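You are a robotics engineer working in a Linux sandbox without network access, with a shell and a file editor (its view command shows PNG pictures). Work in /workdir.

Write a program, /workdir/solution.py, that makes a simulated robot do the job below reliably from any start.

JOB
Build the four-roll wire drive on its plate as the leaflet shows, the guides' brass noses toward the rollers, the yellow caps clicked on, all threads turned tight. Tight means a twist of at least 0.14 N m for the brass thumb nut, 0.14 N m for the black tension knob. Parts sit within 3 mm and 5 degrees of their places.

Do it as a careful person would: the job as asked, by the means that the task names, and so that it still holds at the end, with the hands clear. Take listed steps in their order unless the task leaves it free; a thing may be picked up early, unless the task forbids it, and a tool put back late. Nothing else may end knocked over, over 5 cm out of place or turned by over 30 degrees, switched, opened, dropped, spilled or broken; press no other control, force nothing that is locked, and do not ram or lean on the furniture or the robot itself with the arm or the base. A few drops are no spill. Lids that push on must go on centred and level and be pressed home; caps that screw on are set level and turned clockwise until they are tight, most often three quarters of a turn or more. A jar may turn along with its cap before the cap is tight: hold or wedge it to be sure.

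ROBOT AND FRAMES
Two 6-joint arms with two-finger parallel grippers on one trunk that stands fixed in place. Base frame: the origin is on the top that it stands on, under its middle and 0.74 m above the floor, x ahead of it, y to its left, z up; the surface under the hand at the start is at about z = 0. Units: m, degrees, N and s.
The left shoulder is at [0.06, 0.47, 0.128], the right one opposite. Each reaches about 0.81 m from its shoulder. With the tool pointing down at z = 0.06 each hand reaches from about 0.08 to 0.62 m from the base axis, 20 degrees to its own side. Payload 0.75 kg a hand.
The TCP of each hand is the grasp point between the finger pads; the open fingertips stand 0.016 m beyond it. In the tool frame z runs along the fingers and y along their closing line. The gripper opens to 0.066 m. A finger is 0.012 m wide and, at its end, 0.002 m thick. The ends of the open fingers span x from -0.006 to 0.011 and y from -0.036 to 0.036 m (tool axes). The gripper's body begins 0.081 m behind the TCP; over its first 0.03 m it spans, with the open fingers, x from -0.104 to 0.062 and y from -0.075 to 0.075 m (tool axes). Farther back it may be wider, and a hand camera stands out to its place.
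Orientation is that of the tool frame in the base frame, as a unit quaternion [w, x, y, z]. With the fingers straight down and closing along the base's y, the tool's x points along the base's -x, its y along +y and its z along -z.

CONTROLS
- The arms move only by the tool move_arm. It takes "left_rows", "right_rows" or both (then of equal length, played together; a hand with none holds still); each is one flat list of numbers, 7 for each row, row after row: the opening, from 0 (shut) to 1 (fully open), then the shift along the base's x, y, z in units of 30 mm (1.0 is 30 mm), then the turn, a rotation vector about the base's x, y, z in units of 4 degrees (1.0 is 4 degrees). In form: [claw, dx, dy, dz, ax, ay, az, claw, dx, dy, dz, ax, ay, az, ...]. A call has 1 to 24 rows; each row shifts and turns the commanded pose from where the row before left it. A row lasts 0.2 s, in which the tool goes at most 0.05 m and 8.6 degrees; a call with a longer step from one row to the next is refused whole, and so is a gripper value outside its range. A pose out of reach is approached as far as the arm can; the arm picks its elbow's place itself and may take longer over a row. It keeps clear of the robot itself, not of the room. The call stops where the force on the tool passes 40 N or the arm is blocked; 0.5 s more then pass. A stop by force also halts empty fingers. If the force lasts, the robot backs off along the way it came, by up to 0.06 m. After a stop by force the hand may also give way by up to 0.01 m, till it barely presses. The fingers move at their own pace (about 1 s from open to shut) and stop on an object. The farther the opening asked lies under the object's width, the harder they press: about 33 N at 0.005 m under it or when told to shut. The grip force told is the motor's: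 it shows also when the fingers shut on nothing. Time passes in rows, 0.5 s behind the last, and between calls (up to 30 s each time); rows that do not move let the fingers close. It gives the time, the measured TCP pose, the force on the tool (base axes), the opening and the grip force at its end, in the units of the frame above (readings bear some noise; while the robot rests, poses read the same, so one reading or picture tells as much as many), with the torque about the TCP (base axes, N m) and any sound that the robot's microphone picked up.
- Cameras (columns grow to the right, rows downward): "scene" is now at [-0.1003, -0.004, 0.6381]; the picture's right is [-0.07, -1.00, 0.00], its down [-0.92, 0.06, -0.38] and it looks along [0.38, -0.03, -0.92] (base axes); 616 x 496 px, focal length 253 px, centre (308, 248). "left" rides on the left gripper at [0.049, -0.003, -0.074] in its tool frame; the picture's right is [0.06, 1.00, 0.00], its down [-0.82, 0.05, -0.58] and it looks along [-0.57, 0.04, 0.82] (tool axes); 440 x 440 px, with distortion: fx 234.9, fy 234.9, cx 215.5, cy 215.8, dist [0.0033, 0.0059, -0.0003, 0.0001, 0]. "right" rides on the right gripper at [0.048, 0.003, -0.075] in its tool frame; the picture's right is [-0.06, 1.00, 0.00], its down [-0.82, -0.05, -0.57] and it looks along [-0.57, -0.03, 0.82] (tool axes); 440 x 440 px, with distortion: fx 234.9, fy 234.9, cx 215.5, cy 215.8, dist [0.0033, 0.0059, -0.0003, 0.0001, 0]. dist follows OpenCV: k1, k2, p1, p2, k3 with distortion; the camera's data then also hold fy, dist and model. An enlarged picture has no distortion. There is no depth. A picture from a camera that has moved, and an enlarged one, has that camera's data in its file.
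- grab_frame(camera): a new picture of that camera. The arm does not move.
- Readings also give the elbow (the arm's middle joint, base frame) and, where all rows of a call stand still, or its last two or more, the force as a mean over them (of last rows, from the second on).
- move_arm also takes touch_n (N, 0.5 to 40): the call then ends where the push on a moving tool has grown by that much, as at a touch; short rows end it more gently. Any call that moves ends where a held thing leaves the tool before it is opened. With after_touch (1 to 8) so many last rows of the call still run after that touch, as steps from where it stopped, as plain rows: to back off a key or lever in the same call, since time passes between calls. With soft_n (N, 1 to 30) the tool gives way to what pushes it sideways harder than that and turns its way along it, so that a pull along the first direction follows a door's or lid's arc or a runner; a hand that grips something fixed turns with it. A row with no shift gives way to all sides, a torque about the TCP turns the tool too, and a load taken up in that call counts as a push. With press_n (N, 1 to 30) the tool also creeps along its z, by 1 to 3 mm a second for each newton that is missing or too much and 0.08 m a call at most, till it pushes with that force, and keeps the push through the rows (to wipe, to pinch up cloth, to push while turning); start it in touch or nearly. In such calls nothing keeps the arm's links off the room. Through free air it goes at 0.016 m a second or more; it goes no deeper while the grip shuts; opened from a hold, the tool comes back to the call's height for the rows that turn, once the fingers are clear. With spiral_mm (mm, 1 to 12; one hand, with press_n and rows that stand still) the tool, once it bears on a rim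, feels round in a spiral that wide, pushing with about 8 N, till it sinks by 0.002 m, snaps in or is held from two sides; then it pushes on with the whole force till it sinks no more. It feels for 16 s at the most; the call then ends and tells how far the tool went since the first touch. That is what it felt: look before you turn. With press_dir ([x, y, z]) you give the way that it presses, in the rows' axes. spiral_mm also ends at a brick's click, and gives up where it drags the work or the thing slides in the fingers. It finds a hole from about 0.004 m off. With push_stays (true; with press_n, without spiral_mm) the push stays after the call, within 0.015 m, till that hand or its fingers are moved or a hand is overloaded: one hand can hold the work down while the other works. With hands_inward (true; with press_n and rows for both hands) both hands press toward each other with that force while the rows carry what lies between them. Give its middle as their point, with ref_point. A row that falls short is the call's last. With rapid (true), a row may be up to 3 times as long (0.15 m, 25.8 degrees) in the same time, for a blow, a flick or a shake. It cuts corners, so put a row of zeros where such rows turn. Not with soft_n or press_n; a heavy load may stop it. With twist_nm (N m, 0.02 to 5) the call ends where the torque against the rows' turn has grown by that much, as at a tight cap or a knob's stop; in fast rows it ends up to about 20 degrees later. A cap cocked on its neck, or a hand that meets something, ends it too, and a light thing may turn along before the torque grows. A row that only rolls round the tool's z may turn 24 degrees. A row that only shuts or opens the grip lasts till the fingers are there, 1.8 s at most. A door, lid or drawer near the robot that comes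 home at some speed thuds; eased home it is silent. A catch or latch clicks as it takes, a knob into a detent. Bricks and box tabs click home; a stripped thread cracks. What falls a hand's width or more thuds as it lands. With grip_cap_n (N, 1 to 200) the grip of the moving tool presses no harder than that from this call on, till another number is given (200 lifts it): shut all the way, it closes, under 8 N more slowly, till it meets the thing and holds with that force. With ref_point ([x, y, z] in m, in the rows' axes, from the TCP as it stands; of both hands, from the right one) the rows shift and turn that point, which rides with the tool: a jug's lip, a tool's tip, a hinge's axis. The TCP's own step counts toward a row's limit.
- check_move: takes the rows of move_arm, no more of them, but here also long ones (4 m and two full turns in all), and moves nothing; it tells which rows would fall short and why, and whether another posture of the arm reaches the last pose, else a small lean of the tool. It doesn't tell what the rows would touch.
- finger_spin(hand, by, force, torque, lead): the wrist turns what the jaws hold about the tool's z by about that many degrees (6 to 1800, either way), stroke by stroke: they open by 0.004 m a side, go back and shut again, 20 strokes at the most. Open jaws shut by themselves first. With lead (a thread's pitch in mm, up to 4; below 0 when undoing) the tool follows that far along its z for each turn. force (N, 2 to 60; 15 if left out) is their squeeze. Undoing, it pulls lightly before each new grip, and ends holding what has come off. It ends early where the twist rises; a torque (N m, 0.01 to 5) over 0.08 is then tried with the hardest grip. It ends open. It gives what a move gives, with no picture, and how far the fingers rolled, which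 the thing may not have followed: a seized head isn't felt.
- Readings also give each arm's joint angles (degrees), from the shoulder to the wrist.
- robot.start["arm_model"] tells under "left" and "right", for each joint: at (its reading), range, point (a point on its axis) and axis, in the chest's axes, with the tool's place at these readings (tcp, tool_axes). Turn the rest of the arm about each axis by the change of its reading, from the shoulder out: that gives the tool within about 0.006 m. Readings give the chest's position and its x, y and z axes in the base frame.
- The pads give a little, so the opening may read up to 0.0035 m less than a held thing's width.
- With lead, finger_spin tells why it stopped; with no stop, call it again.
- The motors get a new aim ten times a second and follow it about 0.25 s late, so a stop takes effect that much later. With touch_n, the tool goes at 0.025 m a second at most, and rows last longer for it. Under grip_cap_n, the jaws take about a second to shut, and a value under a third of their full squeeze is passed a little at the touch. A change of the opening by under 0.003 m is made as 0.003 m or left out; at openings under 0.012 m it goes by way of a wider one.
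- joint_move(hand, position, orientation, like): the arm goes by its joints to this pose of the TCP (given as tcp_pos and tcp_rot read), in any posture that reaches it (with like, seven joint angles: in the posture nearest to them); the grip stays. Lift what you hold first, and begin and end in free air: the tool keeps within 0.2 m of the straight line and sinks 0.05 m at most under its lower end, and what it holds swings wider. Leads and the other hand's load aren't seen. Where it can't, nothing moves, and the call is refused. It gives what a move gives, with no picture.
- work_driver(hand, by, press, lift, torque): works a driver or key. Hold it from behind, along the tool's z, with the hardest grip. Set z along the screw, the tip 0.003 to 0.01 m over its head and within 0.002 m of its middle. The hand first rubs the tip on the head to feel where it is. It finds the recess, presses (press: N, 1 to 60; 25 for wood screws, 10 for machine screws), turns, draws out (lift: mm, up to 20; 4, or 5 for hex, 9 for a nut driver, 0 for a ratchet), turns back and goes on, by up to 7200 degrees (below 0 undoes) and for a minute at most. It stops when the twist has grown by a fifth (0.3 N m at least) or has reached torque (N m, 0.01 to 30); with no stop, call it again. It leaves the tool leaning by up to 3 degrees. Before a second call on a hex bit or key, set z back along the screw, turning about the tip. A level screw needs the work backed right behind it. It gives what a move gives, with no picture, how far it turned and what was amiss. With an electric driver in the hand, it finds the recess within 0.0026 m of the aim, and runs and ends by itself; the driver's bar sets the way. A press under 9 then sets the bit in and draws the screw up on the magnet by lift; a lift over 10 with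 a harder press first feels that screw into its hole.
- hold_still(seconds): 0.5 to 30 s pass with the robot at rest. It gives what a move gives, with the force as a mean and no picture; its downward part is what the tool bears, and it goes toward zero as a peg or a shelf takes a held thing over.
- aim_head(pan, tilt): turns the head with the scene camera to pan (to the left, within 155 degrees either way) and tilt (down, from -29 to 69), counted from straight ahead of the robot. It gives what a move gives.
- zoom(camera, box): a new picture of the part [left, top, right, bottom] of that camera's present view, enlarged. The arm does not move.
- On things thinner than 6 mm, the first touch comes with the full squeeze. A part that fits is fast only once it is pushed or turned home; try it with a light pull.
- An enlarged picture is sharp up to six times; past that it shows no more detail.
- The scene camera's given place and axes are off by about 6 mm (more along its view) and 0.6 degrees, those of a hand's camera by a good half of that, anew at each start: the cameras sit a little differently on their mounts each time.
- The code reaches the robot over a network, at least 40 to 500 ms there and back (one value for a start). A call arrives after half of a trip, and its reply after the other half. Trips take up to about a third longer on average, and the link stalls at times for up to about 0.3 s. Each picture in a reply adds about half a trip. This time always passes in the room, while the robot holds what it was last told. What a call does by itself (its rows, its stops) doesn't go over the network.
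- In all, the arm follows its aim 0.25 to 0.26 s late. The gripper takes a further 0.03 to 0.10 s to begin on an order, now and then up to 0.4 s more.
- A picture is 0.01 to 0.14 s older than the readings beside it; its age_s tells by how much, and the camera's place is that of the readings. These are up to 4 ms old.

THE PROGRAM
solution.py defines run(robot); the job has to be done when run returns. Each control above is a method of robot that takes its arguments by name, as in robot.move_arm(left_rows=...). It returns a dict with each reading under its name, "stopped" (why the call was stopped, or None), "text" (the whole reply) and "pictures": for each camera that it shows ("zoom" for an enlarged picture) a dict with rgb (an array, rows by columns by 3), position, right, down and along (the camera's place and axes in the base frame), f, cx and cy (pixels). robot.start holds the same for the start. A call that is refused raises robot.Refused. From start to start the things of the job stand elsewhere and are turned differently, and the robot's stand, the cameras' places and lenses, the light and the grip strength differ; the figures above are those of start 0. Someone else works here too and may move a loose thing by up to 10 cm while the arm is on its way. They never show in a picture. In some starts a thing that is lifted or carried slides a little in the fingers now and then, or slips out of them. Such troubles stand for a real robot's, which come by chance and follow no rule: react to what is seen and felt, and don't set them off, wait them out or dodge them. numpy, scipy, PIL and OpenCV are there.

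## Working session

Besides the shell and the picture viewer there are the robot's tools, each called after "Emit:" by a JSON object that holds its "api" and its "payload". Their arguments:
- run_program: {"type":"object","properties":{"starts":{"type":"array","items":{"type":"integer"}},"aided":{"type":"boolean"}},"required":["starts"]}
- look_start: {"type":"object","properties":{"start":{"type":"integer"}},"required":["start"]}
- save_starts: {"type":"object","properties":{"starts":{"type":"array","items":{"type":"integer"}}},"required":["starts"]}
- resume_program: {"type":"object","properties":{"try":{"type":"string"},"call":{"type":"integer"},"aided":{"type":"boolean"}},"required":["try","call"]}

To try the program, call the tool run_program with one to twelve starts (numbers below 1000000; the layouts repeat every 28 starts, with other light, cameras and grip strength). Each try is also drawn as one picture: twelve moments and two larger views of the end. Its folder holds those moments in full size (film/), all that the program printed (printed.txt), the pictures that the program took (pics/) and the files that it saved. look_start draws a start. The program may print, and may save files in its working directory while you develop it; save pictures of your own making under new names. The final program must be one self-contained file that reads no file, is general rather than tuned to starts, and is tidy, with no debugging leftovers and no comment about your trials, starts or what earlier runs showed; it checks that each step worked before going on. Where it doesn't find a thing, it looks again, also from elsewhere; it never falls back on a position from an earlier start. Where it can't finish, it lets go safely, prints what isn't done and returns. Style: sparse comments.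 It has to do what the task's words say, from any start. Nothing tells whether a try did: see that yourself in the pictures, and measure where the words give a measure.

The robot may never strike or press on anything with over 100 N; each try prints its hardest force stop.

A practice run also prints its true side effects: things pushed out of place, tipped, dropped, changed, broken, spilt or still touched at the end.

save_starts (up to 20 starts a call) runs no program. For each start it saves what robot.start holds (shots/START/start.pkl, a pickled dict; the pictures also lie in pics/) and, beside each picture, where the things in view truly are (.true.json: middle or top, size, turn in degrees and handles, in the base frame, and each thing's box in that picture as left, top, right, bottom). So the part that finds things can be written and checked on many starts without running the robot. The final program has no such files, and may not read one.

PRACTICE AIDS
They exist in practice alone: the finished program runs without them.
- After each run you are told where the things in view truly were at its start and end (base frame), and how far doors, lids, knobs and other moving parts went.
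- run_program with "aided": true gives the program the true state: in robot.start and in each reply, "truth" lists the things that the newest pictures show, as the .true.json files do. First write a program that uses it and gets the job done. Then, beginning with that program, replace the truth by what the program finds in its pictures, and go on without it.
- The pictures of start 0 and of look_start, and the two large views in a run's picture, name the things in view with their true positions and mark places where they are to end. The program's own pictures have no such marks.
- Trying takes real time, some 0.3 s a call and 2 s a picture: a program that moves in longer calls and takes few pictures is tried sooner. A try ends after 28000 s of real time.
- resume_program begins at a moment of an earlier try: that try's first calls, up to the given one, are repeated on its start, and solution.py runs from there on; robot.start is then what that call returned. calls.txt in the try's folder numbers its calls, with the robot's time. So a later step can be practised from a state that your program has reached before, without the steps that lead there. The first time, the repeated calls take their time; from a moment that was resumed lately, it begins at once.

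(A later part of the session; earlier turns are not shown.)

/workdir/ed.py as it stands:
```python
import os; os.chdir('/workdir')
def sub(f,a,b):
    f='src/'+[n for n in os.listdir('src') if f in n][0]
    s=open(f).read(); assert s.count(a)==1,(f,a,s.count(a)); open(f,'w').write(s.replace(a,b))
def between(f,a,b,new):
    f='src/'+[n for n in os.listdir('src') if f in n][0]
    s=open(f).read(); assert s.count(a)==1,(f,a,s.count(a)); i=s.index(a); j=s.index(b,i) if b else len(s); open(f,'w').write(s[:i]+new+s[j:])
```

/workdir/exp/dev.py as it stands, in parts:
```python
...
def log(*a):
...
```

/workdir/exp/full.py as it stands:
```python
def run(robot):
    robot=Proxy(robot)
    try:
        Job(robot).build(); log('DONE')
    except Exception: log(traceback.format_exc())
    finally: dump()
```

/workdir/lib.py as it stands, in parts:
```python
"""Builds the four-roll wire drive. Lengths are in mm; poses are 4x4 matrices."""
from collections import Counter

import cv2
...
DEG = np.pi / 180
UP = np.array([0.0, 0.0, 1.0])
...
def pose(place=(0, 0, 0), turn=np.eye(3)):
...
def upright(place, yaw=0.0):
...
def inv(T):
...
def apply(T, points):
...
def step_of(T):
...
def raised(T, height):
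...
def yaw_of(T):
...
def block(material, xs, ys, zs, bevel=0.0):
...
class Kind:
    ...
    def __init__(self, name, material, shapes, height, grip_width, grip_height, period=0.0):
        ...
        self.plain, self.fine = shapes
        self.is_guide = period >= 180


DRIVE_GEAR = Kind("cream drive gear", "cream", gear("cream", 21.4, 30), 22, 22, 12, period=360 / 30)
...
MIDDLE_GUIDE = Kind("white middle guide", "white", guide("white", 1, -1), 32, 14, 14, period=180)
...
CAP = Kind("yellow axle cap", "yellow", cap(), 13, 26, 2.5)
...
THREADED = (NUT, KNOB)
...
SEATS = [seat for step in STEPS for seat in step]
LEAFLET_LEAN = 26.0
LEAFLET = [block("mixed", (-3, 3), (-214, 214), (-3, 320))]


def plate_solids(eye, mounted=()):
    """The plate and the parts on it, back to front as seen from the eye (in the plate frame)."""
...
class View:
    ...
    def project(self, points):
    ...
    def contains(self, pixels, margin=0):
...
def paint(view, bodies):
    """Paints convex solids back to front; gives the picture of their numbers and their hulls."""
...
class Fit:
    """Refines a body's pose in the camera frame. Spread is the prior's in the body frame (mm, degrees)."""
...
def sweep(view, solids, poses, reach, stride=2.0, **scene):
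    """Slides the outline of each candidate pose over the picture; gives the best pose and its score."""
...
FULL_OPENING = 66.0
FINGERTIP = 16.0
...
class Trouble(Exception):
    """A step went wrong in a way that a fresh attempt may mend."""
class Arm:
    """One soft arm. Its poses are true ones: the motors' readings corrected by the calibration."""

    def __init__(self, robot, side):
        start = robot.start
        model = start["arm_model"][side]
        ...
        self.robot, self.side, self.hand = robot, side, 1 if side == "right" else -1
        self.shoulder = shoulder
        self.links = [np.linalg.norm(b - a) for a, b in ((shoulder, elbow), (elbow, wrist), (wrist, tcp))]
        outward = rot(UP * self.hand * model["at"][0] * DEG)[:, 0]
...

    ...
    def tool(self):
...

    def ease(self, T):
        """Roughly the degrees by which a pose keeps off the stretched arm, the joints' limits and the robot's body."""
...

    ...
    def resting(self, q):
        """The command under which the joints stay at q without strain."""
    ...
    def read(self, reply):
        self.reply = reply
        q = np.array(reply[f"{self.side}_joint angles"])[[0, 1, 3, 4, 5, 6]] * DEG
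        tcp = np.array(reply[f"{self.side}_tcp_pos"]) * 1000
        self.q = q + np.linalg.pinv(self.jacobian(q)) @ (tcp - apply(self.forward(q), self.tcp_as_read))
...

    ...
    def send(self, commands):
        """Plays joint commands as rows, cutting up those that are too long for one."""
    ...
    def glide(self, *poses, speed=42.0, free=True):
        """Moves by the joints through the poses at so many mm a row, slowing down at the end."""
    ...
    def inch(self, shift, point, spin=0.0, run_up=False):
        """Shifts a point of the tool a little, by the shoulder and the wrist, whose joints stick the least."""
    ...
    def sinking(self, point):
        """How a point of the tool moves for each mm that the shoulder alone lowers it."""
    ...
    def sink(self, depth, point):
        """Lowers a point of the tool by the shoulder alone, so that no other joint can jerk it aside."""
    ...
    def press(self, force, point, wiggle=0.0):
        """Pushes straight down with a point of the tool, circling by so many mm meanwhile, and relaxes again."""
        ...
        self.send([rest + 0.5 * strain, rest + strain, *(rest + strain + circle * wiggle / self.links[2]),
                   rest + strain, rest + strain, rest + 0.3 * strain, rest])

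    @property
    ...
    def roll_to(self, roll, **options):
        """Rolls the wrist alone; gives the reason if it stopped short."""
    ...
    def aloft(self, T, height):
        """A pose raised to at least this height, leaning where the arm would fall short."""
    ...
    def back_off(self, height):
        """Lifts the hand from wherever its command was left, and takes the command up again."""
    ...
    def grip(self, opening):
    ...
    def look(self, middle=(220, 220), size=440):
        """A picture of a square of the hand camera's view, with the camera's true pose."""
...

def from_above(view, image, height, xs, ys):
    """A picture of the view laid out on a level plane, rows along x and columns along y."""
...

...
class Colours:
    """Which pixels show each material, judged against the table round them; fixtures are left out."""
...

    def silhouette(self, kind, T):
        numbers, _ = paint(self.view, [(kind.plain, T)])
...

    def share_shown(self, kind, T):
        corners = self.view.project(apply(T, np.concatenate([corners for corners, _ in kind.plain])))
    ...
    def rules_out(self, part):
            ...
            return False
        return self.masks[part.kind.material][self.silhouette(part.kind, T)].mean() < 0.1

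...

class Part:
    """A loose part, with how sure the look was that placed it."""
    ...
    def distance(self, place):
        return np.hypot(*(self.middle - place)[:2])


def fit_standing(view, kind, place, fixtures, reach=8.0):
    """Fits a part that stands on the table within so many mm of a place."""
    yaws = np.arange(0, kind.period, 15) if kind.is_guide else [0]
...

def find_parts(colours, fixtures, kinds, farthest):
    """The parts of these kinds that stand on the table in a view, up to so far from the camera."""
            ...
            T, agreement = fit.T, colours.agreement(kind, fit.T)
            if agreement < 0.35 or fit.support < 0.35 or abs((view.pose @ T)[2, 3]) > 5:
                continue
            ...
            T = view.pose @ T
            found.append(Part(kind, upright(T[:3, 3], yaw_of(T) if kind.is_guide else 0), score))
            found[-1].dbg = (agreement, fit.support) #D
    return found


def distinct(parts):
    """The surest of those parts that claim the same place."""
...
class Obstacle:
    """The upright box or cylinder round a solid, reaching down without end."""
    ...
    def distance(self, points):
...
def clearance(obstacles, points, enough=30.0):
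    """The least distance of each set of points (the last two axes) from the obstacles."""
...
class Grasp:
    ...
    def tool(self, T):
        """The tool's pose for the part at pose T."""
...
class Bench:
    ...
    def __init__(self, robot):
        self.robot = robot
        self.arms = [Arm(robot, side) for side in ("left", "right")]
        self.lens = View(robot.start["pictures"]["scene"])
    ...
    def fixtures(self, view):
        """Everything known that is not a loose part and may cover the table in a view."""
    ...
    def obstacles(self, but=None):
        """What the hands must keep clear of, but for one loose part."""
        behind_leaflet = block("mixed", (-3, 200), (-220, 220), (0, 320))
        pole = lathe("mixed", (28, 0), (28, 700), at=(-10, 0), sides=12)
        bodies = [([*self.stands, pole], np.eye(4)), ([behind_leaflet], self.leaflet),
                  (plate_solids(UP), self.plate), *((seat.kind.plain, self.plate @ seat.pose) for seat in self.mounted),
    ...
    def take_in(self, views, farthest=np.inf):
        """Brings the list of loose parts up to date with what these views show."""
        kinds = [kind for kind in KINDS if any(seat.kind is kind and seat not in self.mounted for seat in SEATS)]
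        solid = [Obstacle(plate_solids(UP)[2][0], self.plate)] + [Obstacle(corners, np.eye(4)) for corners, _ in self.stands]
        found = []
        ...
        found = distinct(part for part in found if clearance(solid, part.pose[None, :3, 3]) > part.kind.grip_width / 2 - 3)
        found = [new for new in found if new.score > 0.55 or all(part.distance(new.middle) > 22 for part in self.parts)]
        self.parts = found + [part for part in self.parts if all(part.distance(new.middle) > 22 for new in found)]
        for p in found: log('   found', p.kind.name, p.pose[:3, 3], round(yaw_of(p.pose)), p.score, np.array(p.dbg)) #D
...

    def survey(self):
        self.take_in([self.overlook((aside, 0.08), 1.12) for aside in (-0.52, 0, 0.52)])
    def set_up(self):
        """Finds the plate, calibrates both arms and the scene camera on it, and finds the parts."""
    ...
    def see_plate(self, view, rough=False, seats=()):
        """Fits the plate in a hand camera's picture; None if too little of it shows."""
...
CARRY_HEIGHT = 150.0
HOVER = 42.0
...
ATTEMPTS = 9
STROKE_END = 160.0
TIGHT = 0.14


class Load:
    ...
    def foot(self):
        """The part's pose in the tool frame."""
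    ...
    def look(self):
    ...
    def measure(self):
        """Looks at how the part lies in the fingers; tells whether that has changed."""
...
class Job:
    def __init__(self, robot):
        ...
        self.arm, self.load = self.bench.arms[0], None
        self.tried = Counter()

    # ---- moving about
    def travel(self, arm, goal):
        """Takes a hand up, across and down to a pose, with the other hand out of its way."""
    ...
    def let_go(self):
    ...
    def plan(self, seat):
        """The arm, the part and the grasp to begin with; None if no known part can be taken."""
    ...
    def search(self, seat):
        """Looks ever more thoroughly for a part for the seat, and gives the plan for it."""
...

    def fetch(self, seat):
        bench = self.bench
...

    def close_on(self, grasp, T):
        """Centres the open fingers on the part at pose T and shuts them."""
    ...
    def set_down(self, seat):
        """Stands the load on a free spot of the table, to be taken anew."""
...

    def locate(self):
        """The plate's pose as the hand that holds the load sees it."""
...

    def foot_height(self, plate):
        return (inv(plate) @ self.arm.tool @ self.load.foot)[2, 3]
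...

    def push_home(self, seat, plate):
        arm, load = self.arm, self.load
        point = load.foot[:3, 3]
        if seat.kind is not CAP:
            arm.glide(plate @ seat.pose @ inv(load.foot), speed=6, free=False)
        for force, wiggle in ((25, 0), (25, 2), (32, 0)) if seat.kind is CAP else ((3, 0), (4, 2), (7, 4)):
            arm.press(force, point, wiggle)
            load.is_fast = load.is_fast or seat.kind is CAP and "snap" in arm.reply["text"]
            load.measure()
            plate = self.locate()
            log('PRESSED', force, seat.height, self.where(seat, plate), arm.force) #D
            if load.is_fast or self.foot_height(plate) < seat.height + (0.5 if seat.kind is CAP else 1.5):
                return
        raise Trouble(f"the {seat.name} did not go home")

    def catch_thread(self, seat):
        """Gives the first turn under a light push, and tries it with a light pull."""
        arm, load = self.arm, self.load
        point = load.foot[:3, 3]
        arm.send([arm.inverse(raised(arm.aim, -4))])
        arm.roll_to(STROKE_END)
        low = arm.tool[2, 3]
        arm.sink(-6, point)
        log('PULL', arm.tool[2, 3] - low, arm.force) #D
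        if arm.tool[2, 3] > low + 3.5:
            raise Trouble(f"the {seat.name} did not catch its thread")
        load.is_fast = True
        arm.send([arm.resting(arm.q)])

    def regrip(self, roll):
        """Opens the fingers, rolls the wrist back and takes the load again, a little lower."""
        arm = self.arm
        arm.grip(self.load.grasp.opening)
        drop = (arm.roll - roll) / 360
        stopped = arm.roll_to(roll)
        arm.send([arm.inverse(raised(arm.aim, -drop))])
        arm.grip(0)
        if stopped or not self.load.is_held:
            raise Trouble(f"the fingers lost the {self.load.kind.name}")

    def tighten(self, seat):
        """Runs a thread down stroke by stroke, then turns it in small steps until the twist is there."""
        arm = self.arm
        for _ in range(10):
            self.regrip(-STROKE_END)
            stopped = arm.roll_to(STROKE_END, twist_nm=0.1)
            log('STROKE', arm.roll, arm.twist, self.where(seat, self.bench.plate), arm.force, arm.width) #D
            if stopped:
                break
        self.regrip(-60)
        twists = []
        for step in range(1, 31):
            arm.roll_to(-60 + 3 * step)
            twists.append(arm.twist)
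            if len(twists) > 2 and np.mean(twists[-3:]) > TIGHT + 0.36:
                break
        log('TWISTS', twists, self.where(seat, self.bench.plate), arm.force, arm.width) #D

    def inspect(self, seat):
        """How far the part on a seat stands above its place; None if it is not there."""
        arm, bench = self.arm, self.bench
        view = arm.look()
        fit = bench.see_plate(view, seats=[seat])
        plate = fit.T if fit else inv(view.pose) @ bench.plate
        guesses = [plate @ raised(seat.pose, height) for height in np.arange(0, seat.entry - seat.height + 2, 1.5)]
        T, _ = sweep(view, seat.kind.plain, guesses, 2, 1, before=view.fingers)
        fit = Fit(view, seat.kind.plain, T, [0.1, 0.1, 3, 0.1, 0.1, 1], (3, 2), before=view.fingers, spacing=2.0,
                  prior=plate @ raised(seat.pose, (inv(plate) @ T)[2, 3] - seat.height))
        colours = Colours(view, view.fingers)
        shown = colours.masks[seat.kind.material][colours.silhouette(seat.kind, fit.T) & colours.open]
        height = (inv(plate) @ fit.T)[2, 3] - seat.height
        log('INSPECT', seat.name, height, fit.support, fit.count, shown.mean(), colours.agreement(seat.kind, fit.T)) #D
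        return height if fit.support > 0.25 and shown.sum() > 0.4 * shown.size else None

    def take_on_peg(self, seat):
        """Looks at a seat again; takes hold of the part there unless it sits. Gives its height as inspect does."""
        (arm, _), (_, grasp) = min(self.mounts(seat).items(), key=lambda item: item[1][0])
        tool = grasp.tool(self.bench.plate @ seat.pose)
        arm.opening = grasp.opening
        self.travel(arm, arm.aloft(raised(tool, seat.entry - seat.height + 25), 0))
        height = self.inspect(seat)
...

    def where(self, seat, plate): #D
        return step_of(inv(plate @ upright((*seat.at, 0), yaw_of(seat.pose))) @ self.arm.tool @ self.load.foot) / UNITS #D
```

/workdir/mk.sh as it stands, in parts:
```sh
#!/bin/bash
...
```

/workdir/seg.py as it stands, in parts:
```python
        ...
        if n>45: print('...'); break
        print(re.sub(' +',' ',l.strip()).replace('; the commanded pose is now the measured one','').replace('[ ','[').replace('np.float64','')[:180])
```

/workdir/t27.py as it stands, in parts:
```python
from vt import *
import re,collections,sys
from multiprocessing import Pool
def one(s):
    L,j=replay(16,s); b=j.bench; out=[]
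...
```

```bash
cd /workdir; cat > e1.py <<'E'
from ed import *
between('detect','def fit_standing','def find_parts','''def fit_standing(view, kind, place, fixtures, reach):
    """Fits a part that stands on the table within so many mm of a place."""
    eye, yaws = view.pose[:3, 3], np.arange(0, kind.period, 15) if kind.is_guide else [0]
    for reach in (reach, 2.5):
        guesses = [inv(view.pose) @ upright((*place[:2], 0), yaw) for yaw in yaws]
        scale = view.f / max(guesses[0][2, 3], 40)
        T = view.pose @ sweep(view, kind.plain, guesses, reach * scale, max(1.0, scale), before=fixtures)[0]
        ray = apply(T, UP * kind.height / 2) - eye
        place, yaws = T[:3, 3] - ray * T[2, 3] / ray[2], [yaw_of(T)]
    return Fit(view, kind.plain, inv(view.pose) @ upright(place, yaws[0]), [5, 5, 0.8, 0.2, 0.2, 10],
               (max(3, 2 * scale), 2.5, 2), before=fixtures, spacing=2.0)


''')
sub('detect','abs((view.pose @ T)[2, 3]) > 5:','abs((view.pose @ T)[2, 3]) > 7:')
sub('bench','''        found = [new for new in found if new.score > 0.55 or all(part.distance(new.middle) > 22 for part in self.parts)]
''','''        found = [new for new in found if all(new.overrides(part) for part in self.parts if part.distance(new.middle) <= 22)]
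''')
sub('detect','''        return np.hypot(*(self.middle - place)[:2])
''','''        return np.hypot(*(self.middle - place)[:2])

    def overrides(self, known):
        return self.score > known.score - (0.3 if self.kind is known.kind else 0.05)
''')
sub('detect','''            found.append(Part(kind, upright(T[:3, 3], yaw_of(T) if kind.is_guide else 0), score))
            found[-1].dbg = (agreement, fit.support) #D
    return found
''','''            found.append(Part(kind, upright(T[:3, 3], yaw_of(T) if kind.is_guide else 0), score))
            found[-1].dbg = (agreement, fit.support) #D
    return [part for part in found if part.score > LEAST_SCORE]
''')
sub('detect','''def from_above(''','''LEAST_SCORE = 0.48


def from_above(''')
sub('arm','''                   rest + strain, rest + strain, rest + 0.3 * strain, rest])
''','''                   rest + strain, rest + strain])
        self.send([self.resting(self.q)])
''')
sub('arm','''    def __init__(self, robot, side):
''','''    def __init__(self, robot, side, sounds):
''')
sub('arm','''        self.shoulder = shoulder
''','''        self.shoulder, self.sounds = shoulder, sounds
''')
sub('arm','''        self.reply = reply
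        q =''','''        self.reply = reply
        self.sounds += re.findall(r"snap|pop|crack", " ".join(re.findall(r"heard:.*", reply.get("text", ""))))
        q =''')
sub('geo','''from collections import Counter
''','''import re
from collections import Counter
''')
sub('bench','''        self.robot = robot
        self.arms = [Arm(robot, side) for''','''        self.robot, self.sounds = robot, []
        self.arms = [Arm(robot, side, self.sounds) for''')
between('job','    def fetch(self, seat):','    def close_on','''    def approach(self, seat):
        """Brings an open hand over a part for the seat, until the hand's own camera sees it there; gives the plan."""
        bench, in_sight = self.bench, []
        for _ in range(10):
            arm, part, grasp = self.plan(seat) or self.search(seat)
            log('plan', seat.name, arm.side, part.pose[:3, 3], 'pick', grasp.turn, grasp.lean, grasp.room, grasp.opening) #D
            hover = raised(grasp.tool(part.pose), HOVER)
            if part in in_sight and arm.is_near(hover, 20, 20):
                return arm, part, grasp
            arm.opening = FULL_OPENING
            self.tried[arm, grasp.style] += 1
            self.travel(arm, hover)
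            in_sight = bench.take_in([arm.look()], 230)
            if part in bench.parts:
                log('UNSEEN', part.kind.name, part.pose[:3, 3], part.score) #D
                bench.doubt(part)
            else:
                self.tried[arm, grasp.style] -= 1
        raise Trouble(f"the hand did not get over the {seat.kind.name}")

    def fetch(self, seat):
        bench = self.bench
        arm, part, grasp = self.approach(seat)
        self.tried[arm, grasp.style] += 0.5
        hover = raised(grasp.tool(part.pose), HOVER)
        arm.opening = grasp.opening
        arm.glide(hover, raised(hover, 4 - HOVER), speed=14)
        view = arm.look()
        fit = fit_standing(view, part.kind, part.pose[:3, 3], bench.fixtures(view), 6)
        log('at part', fit.support, fit.count, (view.pose @ fit.T)[:3, 3], (view.pose @ fit.T - part.pose)[:3, 3]) #D
        if fit.support < 0.35:
            raise Trouble(f"the {seat.kind.name} is not between the fingers")
        bench.parts.remove(part)
        self.close_on(grasp, view.pose @ fit.T)
        arm.glide(hover, speed=20)
        self.load.measure()

''')
sub('arm','''    def ease(self, T):''','''    def is_near(self, T, distance, angle):
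        off = step_of(inv(T) @ self.tool)
        return np.linalg.norm(off[:3]) < distance and np.linalg.norm(off[3:]) < angle * DEG

    def ease(self, T):''')
sub('bench','''    def survey(self):''','''    def doubt(self, part):
        part.score -= 0.15
        if part.score < LEAST_SCORE:
            self.parts.remove(part)

    def survey(self):''')
between('job','    def push_home','    def catch_thread','''    def push_home(self, seat, plate):
        arm, load = self.arm, self.load
        arm.glide(plate @ seat.pose @ inv(load.foot), speed=6, free=False)
        for force, wiggle in ((3, 0), (4, 2), (7, 4)):
            arm.press(force, load.foot[:3, 3], wiggle)
            load.measure()
            plate = self.locate()
            log('PRESSED', force, seat.height, self.where(seat, plate), arm.force) #D
            if self.foot_height(plate) < seat.height + (3.0 if seat.kind is CAP else 1.5):
                return
        raise Trouble(f"the {seat.name} did not go home")

    @property
    def is_clicked(self):
        return self.bench.sounds[-1:] == ["snap"]

    def click(self, seat):
        """Presses on a cap with the shut fingertips until it is heard to snap in."""
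        arm = self.arm
        arm.grip(0)
        tips = np.array([2.5 - np.clip(arm.tool[2, 0] / DEG, -5, 5), 0, FINGERTIP])
        for _ in range(4):
            miss = apply(self.locate([seat]), (*seat.at, seat.height + CAP.height)) - apply(arm.tool, tips)
            aside = miss + miss[2] * arm.sinking(tips)
            log('  over cap', miss, aside) #D
            if np.hypot(*aside[:2]) < 1.5:
                break
            arm.inch(aside, tips)
        arm.sink(-miss[2], tips)
        for force in (14, 20, 25, 28):
            if not self.is_clicked:
                arm.press(force, tips)
                log('CLICK', force, self.bench.sounds, apply(inv(self.bench.plate) @ arm.tool, tips)) #D
        arm.sink(-20, tips)
        arm.grip(FULL_OPENING)
        if not self.is_clicked:
            raise Trouble(f"the {seat.name} did not click on")

''')
between('job','    def locate(self):','    def foot_height','''    def locate(self, seats=()):
        """The plate's pose as the working hand sees it."""
        view = (self.load or self.arm).look()
        fit = self.bench.see_plate(view, seats=seats)
        return view.pose @ fit.T if fit else self.bench.plate

''')
between('job','    def tighten(self, seat):','    def where','''    def tighten(self, seat):
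        """Runs a thread down stroke by stroke, until it takes the twist."""
        arm = self.arm
        for _ in range(14):
            self.regrip(-STROKE_END)
            stopped = arm.roll_to(STROKE_END, twist_nm=0.1)
            log('STROKE', arm.roll, arm.twist, self.where(seat, self.bench.plate), arm.force, arm.width) #D
            if stopped and self.takes_twist():
                return
        raise Trouble(f"the {seat.name} does not get tight")

    def takes_twist(self):
        """Turns on in small steps; tells whether the twist came to be well above the one asked for."""
        self.regrip(-60)
        twists = []
        for roll in range(-57, -15, 3):
            self.arm.roll_to(roll)
            twists.append(self.arm.twist - WRIST_FRICTION)
            if len(twists) >= 3 and np.mean(twists[-3:]) > 1.6 * TIGHT:
                break
        log('TWISTS', np.array(twists), self.arm.force, self.arm.width) #D
        return np.mean(twists[-3:]) > 1.6 * TIGHT or np.mean(twists[-8:]) > 1.1 * TIGHT

    def inspect(self, seat):
        """The seat's pose as the working hand sees it; None if its part is not there."""
        view, kind = self.arm.look(), seat.kind
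        plate = self.bench.see_plate(view, seats=[seat])
        T = (plate.T if plate else inv(view.pose) @ self.bench.plate) @ seat.pose
        if kind is MIDDLE_GUIDE:
            evidence = Fit(view, kind.plain, T, [0.3, 0.3, 0.5, 0.1, 0.1, 1], (3, 2), before=view.fingers, spacing=2.0).support
        else:
            evidence = Colours(view, view.fingers).share_coloured(kind, T)
        log('INSPECT', seat.name, evidence) #D
        return view.pose @ T if evidence > 0.35 else None

    def take_on_peg(self, seat):
        """Looks at a seat again and takes hold of the part on it, if there is one."""
        mounts = self.mounts(seat)
        if not mounts:
            raise Trouble(f"no hand gets at the {seat.name}")
        (arm, _), (_, grasp) = min(mounts.items(), key=lambda item: item[1][0])
        arm.opening = grasp.opening
        self.travel(arm, arm.aloft(raised(grasp.tool(self.bench.plate @ seat.pose), seat.entry - seat.height + 25), 0))
        T = self.inspect(seat)
        if T is not None:
            view = arm.look()
            guesses = [inv(view.pose) @ raised(T, height) for height in np.arange(0, seat.entry - seat.height + 2, 1.5)]
            T = view.pose @ sweep(view, seat.kind.plain, guesses, 2, 1, before=view.fingers)[0]
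            arm.glide(raised(grasp.tool(T), 2), speed=10)
            self.close_on(grasp, self.locate([seat]) @ raised(seat.pose, (inv(self.bench.plate) @ T)[2, 3] - seat.height))
            self.load.is_fast = seat.kind in THREADED or self.is_clicked
            self.load.measure()

    def take_for(self, seat):
        """Gets a part into a hand in such a grasp that it can go onto the seat."""
        for _ in range(4):
            if not self.load:
                self.fetch(seat)
            mount = self.mounts(seat).get((self.arm, self.load.grasp.style))
            if mount and not self.load.is_askew and self.load.misses < 2:
                self.load.grasp = mount[1]
                return
            self.set_down(seat)
        raise Trouble(f"no grasp suits the {seat.name}")

    def install(self, seat):
        """Gets the part for a seat into its place, from wherever an earlier attempt has left it."""
        if self.begun and not self.load:
            self.take_on_peg(seat)
            self.begun = self.load is not None
            plate = self.locate() if self.load else None
        else:
            plate = None
        if plate is None:
            self.take_for(seat)
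            self.begun = True
            plate = self.enter(seat)
        if seat.kind not in THREADED:
            self.push_home(seat, plate)
        else:
            if not self.load.is_fast:
                self.catch_thread(seat)
            self.tighten(seat)
        self.let_go()
        if self.inspect(seat) is None:
            raise Trouble(f"the {seat.name} did not stay in its place")
        if seat.kind is CAP:
            self.click(seat)

    def recover(self):
        """Gets the hand clear after a trouble, keeping hold of a loose part, or looking where it has fallen."""
        arm, load = self.arm, self.load
        is_lost = load and not load.is_fast and not load.is_held
        if load and (is_lost or load.is_fast):
            self.load = None
            arm.grip(min(FULL_OPENING, max(load.grasp.opening, arm.width + 8)))
        elif load:
            load.misses += 1
        arm.back_off(np.clip(CARRY_HEIGHT - arm.tool[2, 3], 10, 50))
        if is_lost:
            self.travel(arm, arm.park)
            self.bench.survey()

    def build(self):
        self.bench.set_up()
        for seat in SEATS:
            self.tried.clear()
            self.bench.sounds.clear()
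            self.begun = False
            for attempt in range(ATTEMPTS):
                try:
                    if attempt:
                        self.recover()
                    self.install(seat)
                    break
                except (Trouble, self.robot.Refused) as trouble:
                    log('TROUBLE', seat.name, trouble) #D
                    if attempt == ATTEMPTS - 1:
                        raise
            self.bench.mounted.append(seat)
            log('MOUNTED', seat.name) #D
        self.travel(self.arm, self.arm.park)

''')
sub('job','TIGHT = 0.14\n','TIGHT = 0.14\nWRIST_FRICTION = 0.07\n')
sub('job','''        self.tried = Counter()
''','''        self.tried, self.begun = Counter(), False
''')
sub('detect','''    def share_shown(self''','''    def share_coloured(self, kind, T):
        shown = self.silhouette(kind, T) & self.open
        return self.masks[kind.material][shown].sum() / (shown.sum() + 1)

    def share_shown(self''')
sub('detect','''        return self.masks[part.kind.material][self.silhouette(part.kind, T)].mean() < 0.1''','''        return self.share_coloured(part.kind, T) < 0.1''')
E
cp -r src src_016; python e1.py; ./mk.sh; cat > t28.py <<'E'
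# hover views of run 016: is the target found with the new detector?
from vt import *
import re,sys,time
from multiprocessing import Pool
RUN=int(sys.argv[1])
def one(s):
    L,j=replay(RUN,s); b=j.bench; out=[]; k=0
    out.append(f'{s} survey {len(b.parts)} '+str(sorted(round(p.score,2) for p in b.parts)[:4]))
    for l in open(f'runs/{RUN:03d}_start{s}/dev.txt'):
        if 'MOUNTED' in l: k+=1
        m=re.match(r'\[(\d+) \d+\] plan (.*\)) (\w+) \[(.*?)\]',l)
        if m: target=np.array(m.group(4).split(),float)
        m=re.match(r'\[(\d+) \d+\] at part ([\d.]+)',l)
        if not m: continue
        i=int(m.group(1)); kind=SEATS[k].kind
        arm=[a for a in b.arms if a.side==L[i][1]['camera']][0]
        b.mounted=SEATS[:k]; v=handview(L,i-2,arm); fx=b.fixtures(v)
        F=[p for p in find_parts(Colours(v,fx),fx,[kind],230) if p.distance(target)<20]
        v=handview(L,i,arm); f=fit_standing(v,kind,F[0].pose[:3,3] if F else target,b.fixtures(v),6)
        d=(v.pose@f.T-F[0].pose)[:3,3] if F else np.zeros(3)
        if not F or F[0].score<0.65 or f.support<0.55 or np.abs(d).max()>2: out.append(f'{s}:{i} {kind.name} {[round(p.score,2) for p in F]} at {f.support:.2f} was {m.group(2)} d {d}')
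    return out
for o in Pool(4).map(one,list(map(int,sys.argv[2:]))): print('\n'.join(o).replace('np.float64',''))
E
time python t28.py 16 2 4 7 12
```

```text
2 survey 18 [(0.78), (0.82), (0.82), (0.84)]
2:149 black hub gear [(0.54)] at 0.53 was 0.47 d [0.22 0.56 0.23]
2:912 black tension knob [(0.81)] at 0.40 was 0.39 d [0.16 0.84 0.01]
4 survey 18 [(0.75), (0.77), (0.83), (0.83)]
4:300 white middle guide [(0.87)] at 0.39 was 0.46 d [-2.75  1.25 -0.95]
4:348 white middle guide [] at 0.37 was 0.37 d [0. 0. 0.]
4:359 white middle guide [] at 0.47 was 0.43 d [0. 0. 0.]
4:372 white middle guide [] at 0.05 was 0.31 d [0. 0. 0.]
4:380 white middle guide [] at 0.77 was 0.72 d [0. 0. 0.]
7 survey 19 [(0.54), (0.8), (0.81), (0.84)]
7:343 white middle guide [(0.93)] at 0.46 was 0.59 d [-1.1   3.78 -0.61]
12 survey 18 [(0.77), (0.77), (0.78), (0.79)]
12:30 cream drive gear [(0.77)] at 0.46 was 0.43 d [-0.14  0.06  0.11]
12:154 black hub gear [] at 0.27 was 0.2 d [0. 0. 0.]
12:160 black hub gear [] at 0.26 was 0.18 d [0. 0. 0.]
12:166 black hub gear [] at 0.34 was 0.14 d [0. 0. 0.]
12:172 black hub gear [] at 0.27 was 0.14 d [0. 0. 0.]
12:178 black hub gear [] at 0.27 was 0.24 d [0. 0. 0.]
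12:184 black hub gear [] at 0.11 was 0.06 d [0. 0. 0.]
12:190 black hub gear [] at 0.08 was 0.1 d [0. 0. 0.]
12:211 black hub gear [] at 0.19 was 0.12 d [0. 0. 0.]
12:217 black hub gear [] at 0.19 was 0.18 d [0. 0. 0.]
real	0m23.930s
user	0m44.250s
sys	0m1.561s
```

```bash
cd /workdir; cat > t24.py <<'E'
from vt import *
import sys
ims=[];lab=[]
for a in sys.argv[2:]:
    s,idx=a.split(':'); L=load(int(sys.argv[1]),s)
    for i in map(int,idx.split(',')):
        while L[i][0]!='zoom': i+=1
        im=pic(L[i])['rgb']; ims.append(cv2.resize((255*(im/255.)**0.75).astype('u1'),(400,400*im.shape[0]//im.shape[1]),interpolation=cv2.INTER_AREA)); lab.append(f'{s}:{i}')
tile(ims,min(4,len(ims)),'a',lab)
E
python t24.py 16 4:298,300,378,380 7:341,343 2:147,912
```

```text
(no output)
```

View /workdir/v/a.png

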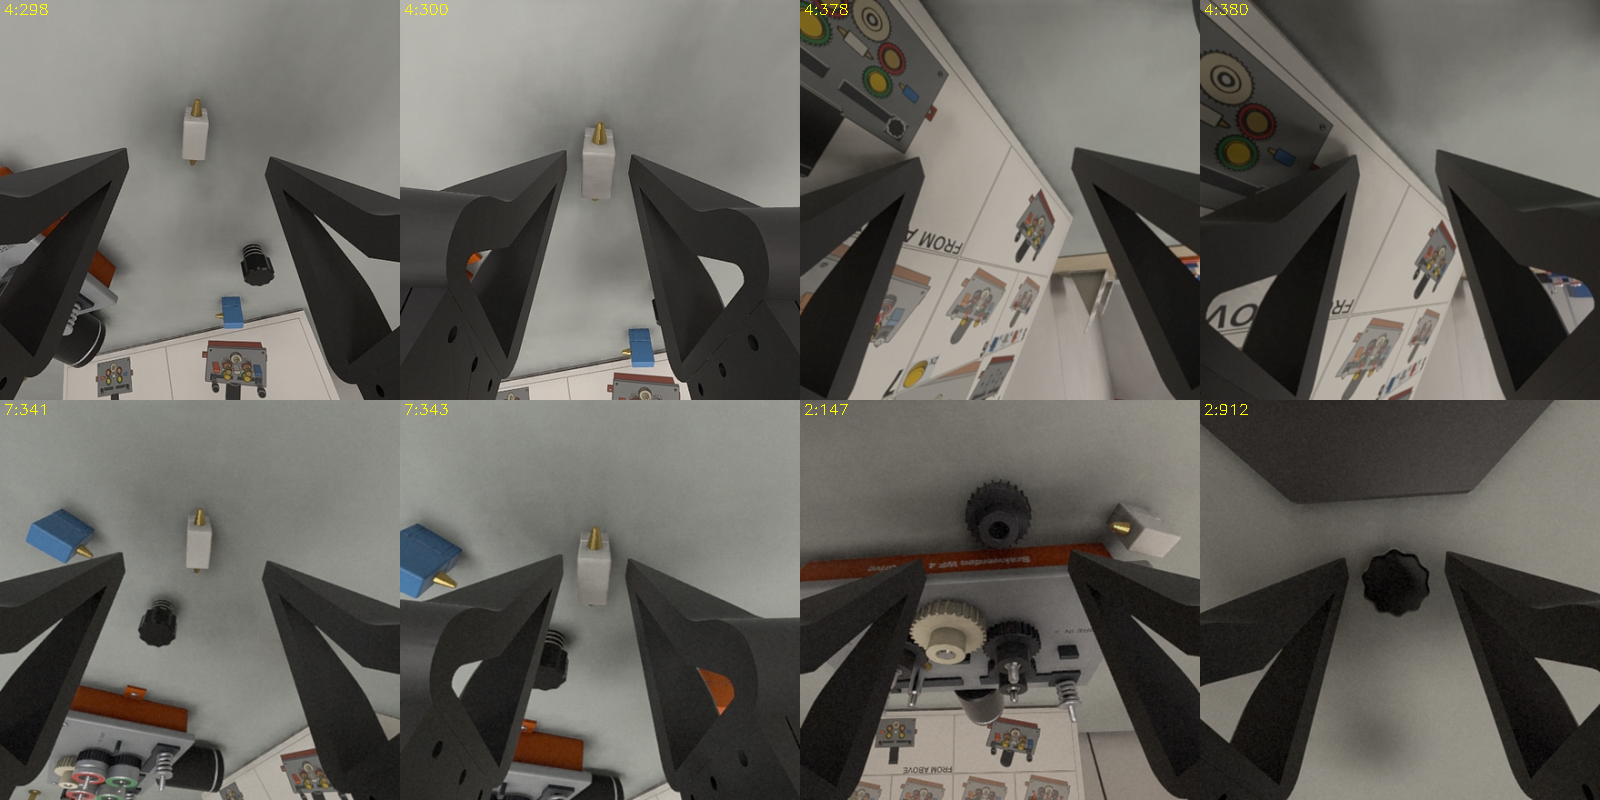

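```bash
cd /workdir; cat > e2.py <<'E'
from ed import *
between('detect','    def silhouette(self','class Part:','''    def silhouette(self, kind, T, material):
        numbers, _ = paint(self.view, [(kind.plain, T)])
        return np.array([False] + [own == material for _, own in kind.plain])[numbers]

    def agreement(self, kind, T, material):
        """The share of a part's silhouette that has its colour, less the share of a rim round it."""
        inside = self.silhouette(kind, T, material)
        rim = cv2.dilate(inside.astype(np.uint8), None, iterations=int(3 * self.view.f / T[2, 3]) + 1) > inside
        mask, shown = self.masks[material], (inside & self.open).sum()
        if shown < max(0.25 * inside.sum(), 30):
            return 0.0
        return mask[inside].sum() / shown - mask[rim].sum() / ((rim & self.open).sum() + 1)

    def share_coloured(self, kind, T, material):
        shown = self.silhouette(kind, T, material) & self.open
        return self.masks[material][shown].sum() / (shown.sum() + 1)

    def share_shown(self, kind, T):
        corners = self.view.project(apply(T, np.concatenate([corners for corners, _ in kind.plain])))
        inside = self.silhouette(kind, T, kind.material)
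        return self.view.contains(corners).mean() * (inside & self.open).sum() / (inside.sum() + 1)

    def rules_out(self, part):
        """Whether the place of a part shows clearly and has nothing of its colours."""
        kind, T = part.kind, inv(self.view.pose) @ part.pose
        if not 50 < T[2, 3] < 2.0 * self.view.f or self.share_shown(kind, T) < 0.7:
            return False
        return all(self.share_coloured(kind, T, material) < 0.1 for material in kind.colours)

    def nose_evidence(self, kind, T):
        """Positive where brass shows at the place of a guide's nose, negative where it should and does not."""
        return (self.masks["brass"][self.silhouette(kind, T, "brass") & self.open] - 0.2).sum()


''')
between('detect','def fit_standing','def distinct','''def fit_standing(view, kind, place, fixtures, reach, yaws=None):
    """Fits a part that stands on the table within so many mm of a place."""
    eye = view.pose[:3, 3]
    yaws = yaws or (np.arange(0, kind.period, 15) if kind.is_guide else [0])
    for reach in (reach, 2.0):
        guesses = [inv(view.pose) @ upright((*place[:2], 0), yaw) for yaw in yaws]
        scale = view.f / max(guesses[0][2, 3], 40)
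        T = view.pose @ sweep(view, kind.plain, guesses, reach * scale, max(1.0, scale), before=fixtures)[0]
        ray = apply(T, UP * kind.height / 2) - eye
        place, yaws = T[:3, 3] - ray * T[2, 3] / ray[2], [yaw_of(T)]
    return Fit(view, kind.plain, inv(view.pose) @ upright(place, yaws[0]), [5, 5, 0.8, 0.2, 0.2, 10],
               (max(3, 2 * scale), 2.5, 2), before=fixtures, spacing=2.0)


def likely_places(colours, kind):
    """The places on the table where a kind's colour gathers."""
    xs, ys = np.arange(-45, 720, 3.0), np.arange(-600, 630, 3.0)
    height = kind.height * (1.0 if kind.material in ("white", "red", "green") else 0.5)
    density = cv2.GaussianBlur(from_above(colours.view, colours.masks[kind.material], height, xs, ys), (0, 0), 3.6)
    peaks = (density > 0.15) & (density < 0.995) & (density == cv2.dilate(density, np.ones((9, 9))))
    return [(xs[i], ys[j], height) for i, j in np.argwhere(peaks)]


def find_part(colours, fixtures, kind, place, farthest):
    """The part of this kind that a view shows standing near a place, up to so far from the camera; else None."""
    view = colours.view
    seen_at = apply(inv(view.pose), place)
    if not view.contains(view.project(seen_at), 4) or seen_at[2] < 50 or np.linalg.norm(seen_at) > farthest:
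        return None
    fit = fit_standing(view, kind, place, fixtures, 10)
    T = fit.T
    if fit.support < 0.35 or abs((view.pose @ T)[2, 3]) > 7:
        return None
    if kind.period == 360:
        T = max((T, T @ upright((0, 0, 0), 180)), key=lambda T: colours.nose_evidence(kind, T))
    agreement = max(colours.agreement(kind, T, material) for material in kind.colours)
    score = (2 * agreement + fit.support) / 3 * (0.6 + 0.4 * colours.share_shown(kind, T))
    if kind is MIDDLE_GUIDE and colours.share_coloured(kind, T, "brass") < 0.1:
        score *= 0.6
    if agreement < 0.35 or score < LEAST_SCORE:
        return None
    dbg = (agreement, fit.support, colours.share_coloured(kind, T, "brass")) #D
    T = view.pose @ T
    part = Part(kind, upright(T[:3, 3], yaw_of(T) if kind.is_guide else 0), score); part.dbg = dbg; return part #D
    return Part(kind, upright(T[:3, 3], yaw_of(T) if kind.is_guide else 0), score)


''')
sub('shapes','''        self.is_guide = period >= 180
''','''        self.is_guide = period >= 180
        self.colours = (material, "brass") if material == "white" else (material,)
''')
sub('shapes','''LEAFLET = [block("mixed", (-3, 3), (-214, 214), (-3, 320))]
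''','''LEAFLET = [block("mixed", (-5, 3), (-216, 216), (-5, 320))]
BEHIND_LEAFLET = block("mixed", (-3, 200), (-220, 220), (0, 320))
''')
sub('bench','''        behind_leaflet = block("mixed", (-3, 200), (-220, 220), (0, 320))
''','')
sub('bench','([behind_leaflet], self.leaflet)','([BEHIND_LEAFLET], self.leaflet)')
between('bench','''        solid = [Obstacle(plate_solids''','''        found = [new for''','''        solid = [Obstacle(plate_solids(UP)[2][0], self.plate), Obstacle(BEHIND_LEAFLET[0], self.leaflet),
                 *(Obstacle(corners, np.eye(4)) for corners, _ in self.stands)]
        found = []
        for view in views:
            fixtures = self.fixtures(view)
            colours = Colours(view, fixtures)
            places = [(kind, place) for kind in kinds for place in likely_places(colours, kind)]
            places += [(part.kind, part.middle) for part in self.parts]
            found += filter(None, (find_part(colours, fixtures, kind, place, farthest) for kind, place in places))
            self.parts = [part for part in self.parts if not colours.rules_out(part)]
        found = distinct(part for part in found if clearance(solid, part.pose[None, :3, 3]) > part.kind.grip_width / 2 - 3)
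''')
between('job','''        fit = fit_standing(view, part.kind, part.pose''','''        arm.glide(hover, speed=20)''','''        kind, fixtures = part.kind, bench.fixtures(view)
        fit = fit_standing(view, kind, part.pose[:3, 3], fixtures, 3, [yaw_of(part.pose)])
        coloured = max(Colours(view, fixtures).share_coloured(kind, fit.T, material) for material in kind.colours)
        log('at part', fit.support, coloured, (view.pose @ fit.T)[:3, 3], (view.pose @ fit.T - part.pose)[:3, 3]) #D
        if fit.support + coloured < 0.8:
            raise Trouble(f"the {kind.name} is not between the fingers")
        bench.parts.remove(part)
        self.close_on(grasp, view.pose @ fit.T)
''')
sub('job','share_coloured(kind, T)\n','share_coloured(kind, T, kind.material)\n')
E
python e2.py; ./mk.sh; python - <<'E'
s=open('t28.py').read()
s=s.replace("F=[p for p in find_parts(Colours(v,fx),fx,[kind],230) if p.distance(target)<20]","b.parts=[Part(kind,upright(target),0.5)]; F=[p for p in b.take_in([v],230) if p.distance(target)<20]")
s=s.replace("b.fixtures(v),6)","b.fixtures(v),3,[yaw_of(F[0].pose)] if F else None); col=max(Colours(v,b.fixtures(v)).share_coloured(kind,f.T,m_) for m_ in kind.colours)")
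s=s.replace("f.support<0.55 or np.abs(d).max()>2:","f.support+col<1.4 or np.abs(d).max()>1.5 or kind is MIDDLE_GUIDE:").replace("{[round(p.score,2) for p in F]} at {f.support:.2f}","{[(round(p.score,2),np.array(p.dbg)) for p in F]} at {f.support:.2f} {col:.2f}")
s=s.replace("[:4]))","[:4])+str([np.array(p.dbg) for p in b.parts if p.kind.is_guide]))")
open('t28.py','w').write(s)
E
time python t28.py 16 2 4 7 12; ls runs
```

```text
2 survey 18 [(0.78), (0.81), (0.82), (0.83)][array([0.85, 0.94, 0.39]), array([0.83, 0.87, 0.15]), array([0.78, 0.92, 0.  ])]
2:149 black hub gear [((0.53), array([0.51, 0.56, 0.  ]))] at 0.51 0.99 was 0.47 d [0.3  0.59 0.18]
2:299 white middle guide [((0.87), array([0.86, 0.99, 0.64]))] at 0.91 0.74 was 0.88 d [-0.56  0.14  0.03]
4 survey 18 [(0.55), (0.76), (0.77), (0.83)][array([0.85, 0.97, 0.  ]), array([0.72, 0.83, 0.  ]), array([0.9 , 0.93, 0.09])]
4:66 black hub gear [((0.76), array([0.78, 0.72, 0.  ]))] at 0.62 0.98 was 0.5 d [0.02 0.19 2.04]
4:300 white middle guide [((0.87), array([0.83, 0.94, 0.67]))] at 0.72 0.47 was 0.46 d [ 0.24 -0.44 -1.17]
4:348 white middle guide [] at 0.30 0.00 was 0.37 d [0. 0. 0.]
4:359 white middle guide [] at 0.50 0.93 was 0.43 d [0. 0. 0.]
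4:372 white middle guide [] at 0.11 0.00 was 0.31 d [0. 0. 0.]
4:380 white middle guide [] at 0.06 0.00 was 0.72 d [0. 0. 0.]
7 survey 19 [(0.53), (0.79), (0.8), (0.84)][array([0.94, 1.  , 0.25]), array([0.89, 0.97, 0.33]), array([0.76, 1.  , 0.  ])]
7:343 white middle guide [((0.93), array([0.92, 0.96, 0.57]))] at 0.59 0.51 was 0.59 d [ 0.04  0.51 -0.59]
12 survey 18 [(0.77), (0.78), (0.79), (0.8)][array([0.93, 1.  , 0.  ]), array([0.88, 0.95, 0.38]), array([0.65, 1.  , 0.48])]
12:154 black hub gear [] at 0.16 0.61 was 0.2 d [0. 0. 0.]
12:160 black hub gear [] at 0.11 0.54 was 0.18 d [0. 0. 0.]
12:166 black hub gear [] at 0.21 0.68 was 0.14 d [0. 0. 0.]
12:172 black hub gear [] at 0.15 0.54 was 0.14 d [0. 0. 0.]
12:178 black hub gear [] at 0.07 0.55 was 0.24 d [0. 0. 0.]
12:184 black hub gear [] at 0.06 0.22 was 0.06 d [0. 0. 0.]
12:190 black hub gear [] at 0.06 0.20 was 0.1 d [0. 0. 0.]
12:211 black hub gear [] at 0.21 0.54 was 0.12 d [0. 0. 0.]
12:217 black hub gear [] at 0.20 0.58 was 0.18 d [0. 0. 0.]
002_start0
003_start0
004_start0
005_start0
006_start1
006_start2
006_start3
007_start0
008_start0
008_start1
009_start10
009_start11
009_start12
009_start13
009_start2
009_start3
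009_start4
009_start5
009_start6
009_start7
009_start8
009_start9
010_start2
010_start3
011_start2
012_start10
012_start3
012_start4
013_start10
013_start2
013_start3
014_start10
014_start2
014_start3
015_start10
015_start2
015_start3
015_start4
016_start12
016_start2
016_start4
016_start7
real	0m26.136s
user	0m48.645s
sys	0m1.381s
```

```bash
cd /workdir; python - <<'E'
from ed import *
sub('detect','if kind is MIDDLE_GUIDE and colours','if kind is MIDDLE_GUIDE and T[2, 3] < 200 and colours')
sub('job','fit.support + coloured < 0.8','fit.support < 0.25 or fit.support + coloured < 0.75')
E
./mk.sh; python - <<'E'
from vt import *
L,j=replay(16,7)
for p in j.bench.parts:
    if p.score<0.7: print(p.kind.name,p.pose[:3,3],p.dbg)
print(j.bench.plate[:3,3])
E
cat lib.py exp/dev.py exp/full.py > solution.py; python -m pyflakes solution.py 2>&1 | head
```

```text
black tension knob [338.25 513.27  -0.02] (np.float64(0.45199050598770096), np.float64(0.6818181818181818), np.float64(0.0))
[314.79 119.03  42.  ]
python3.13: No module named pyflakes
```

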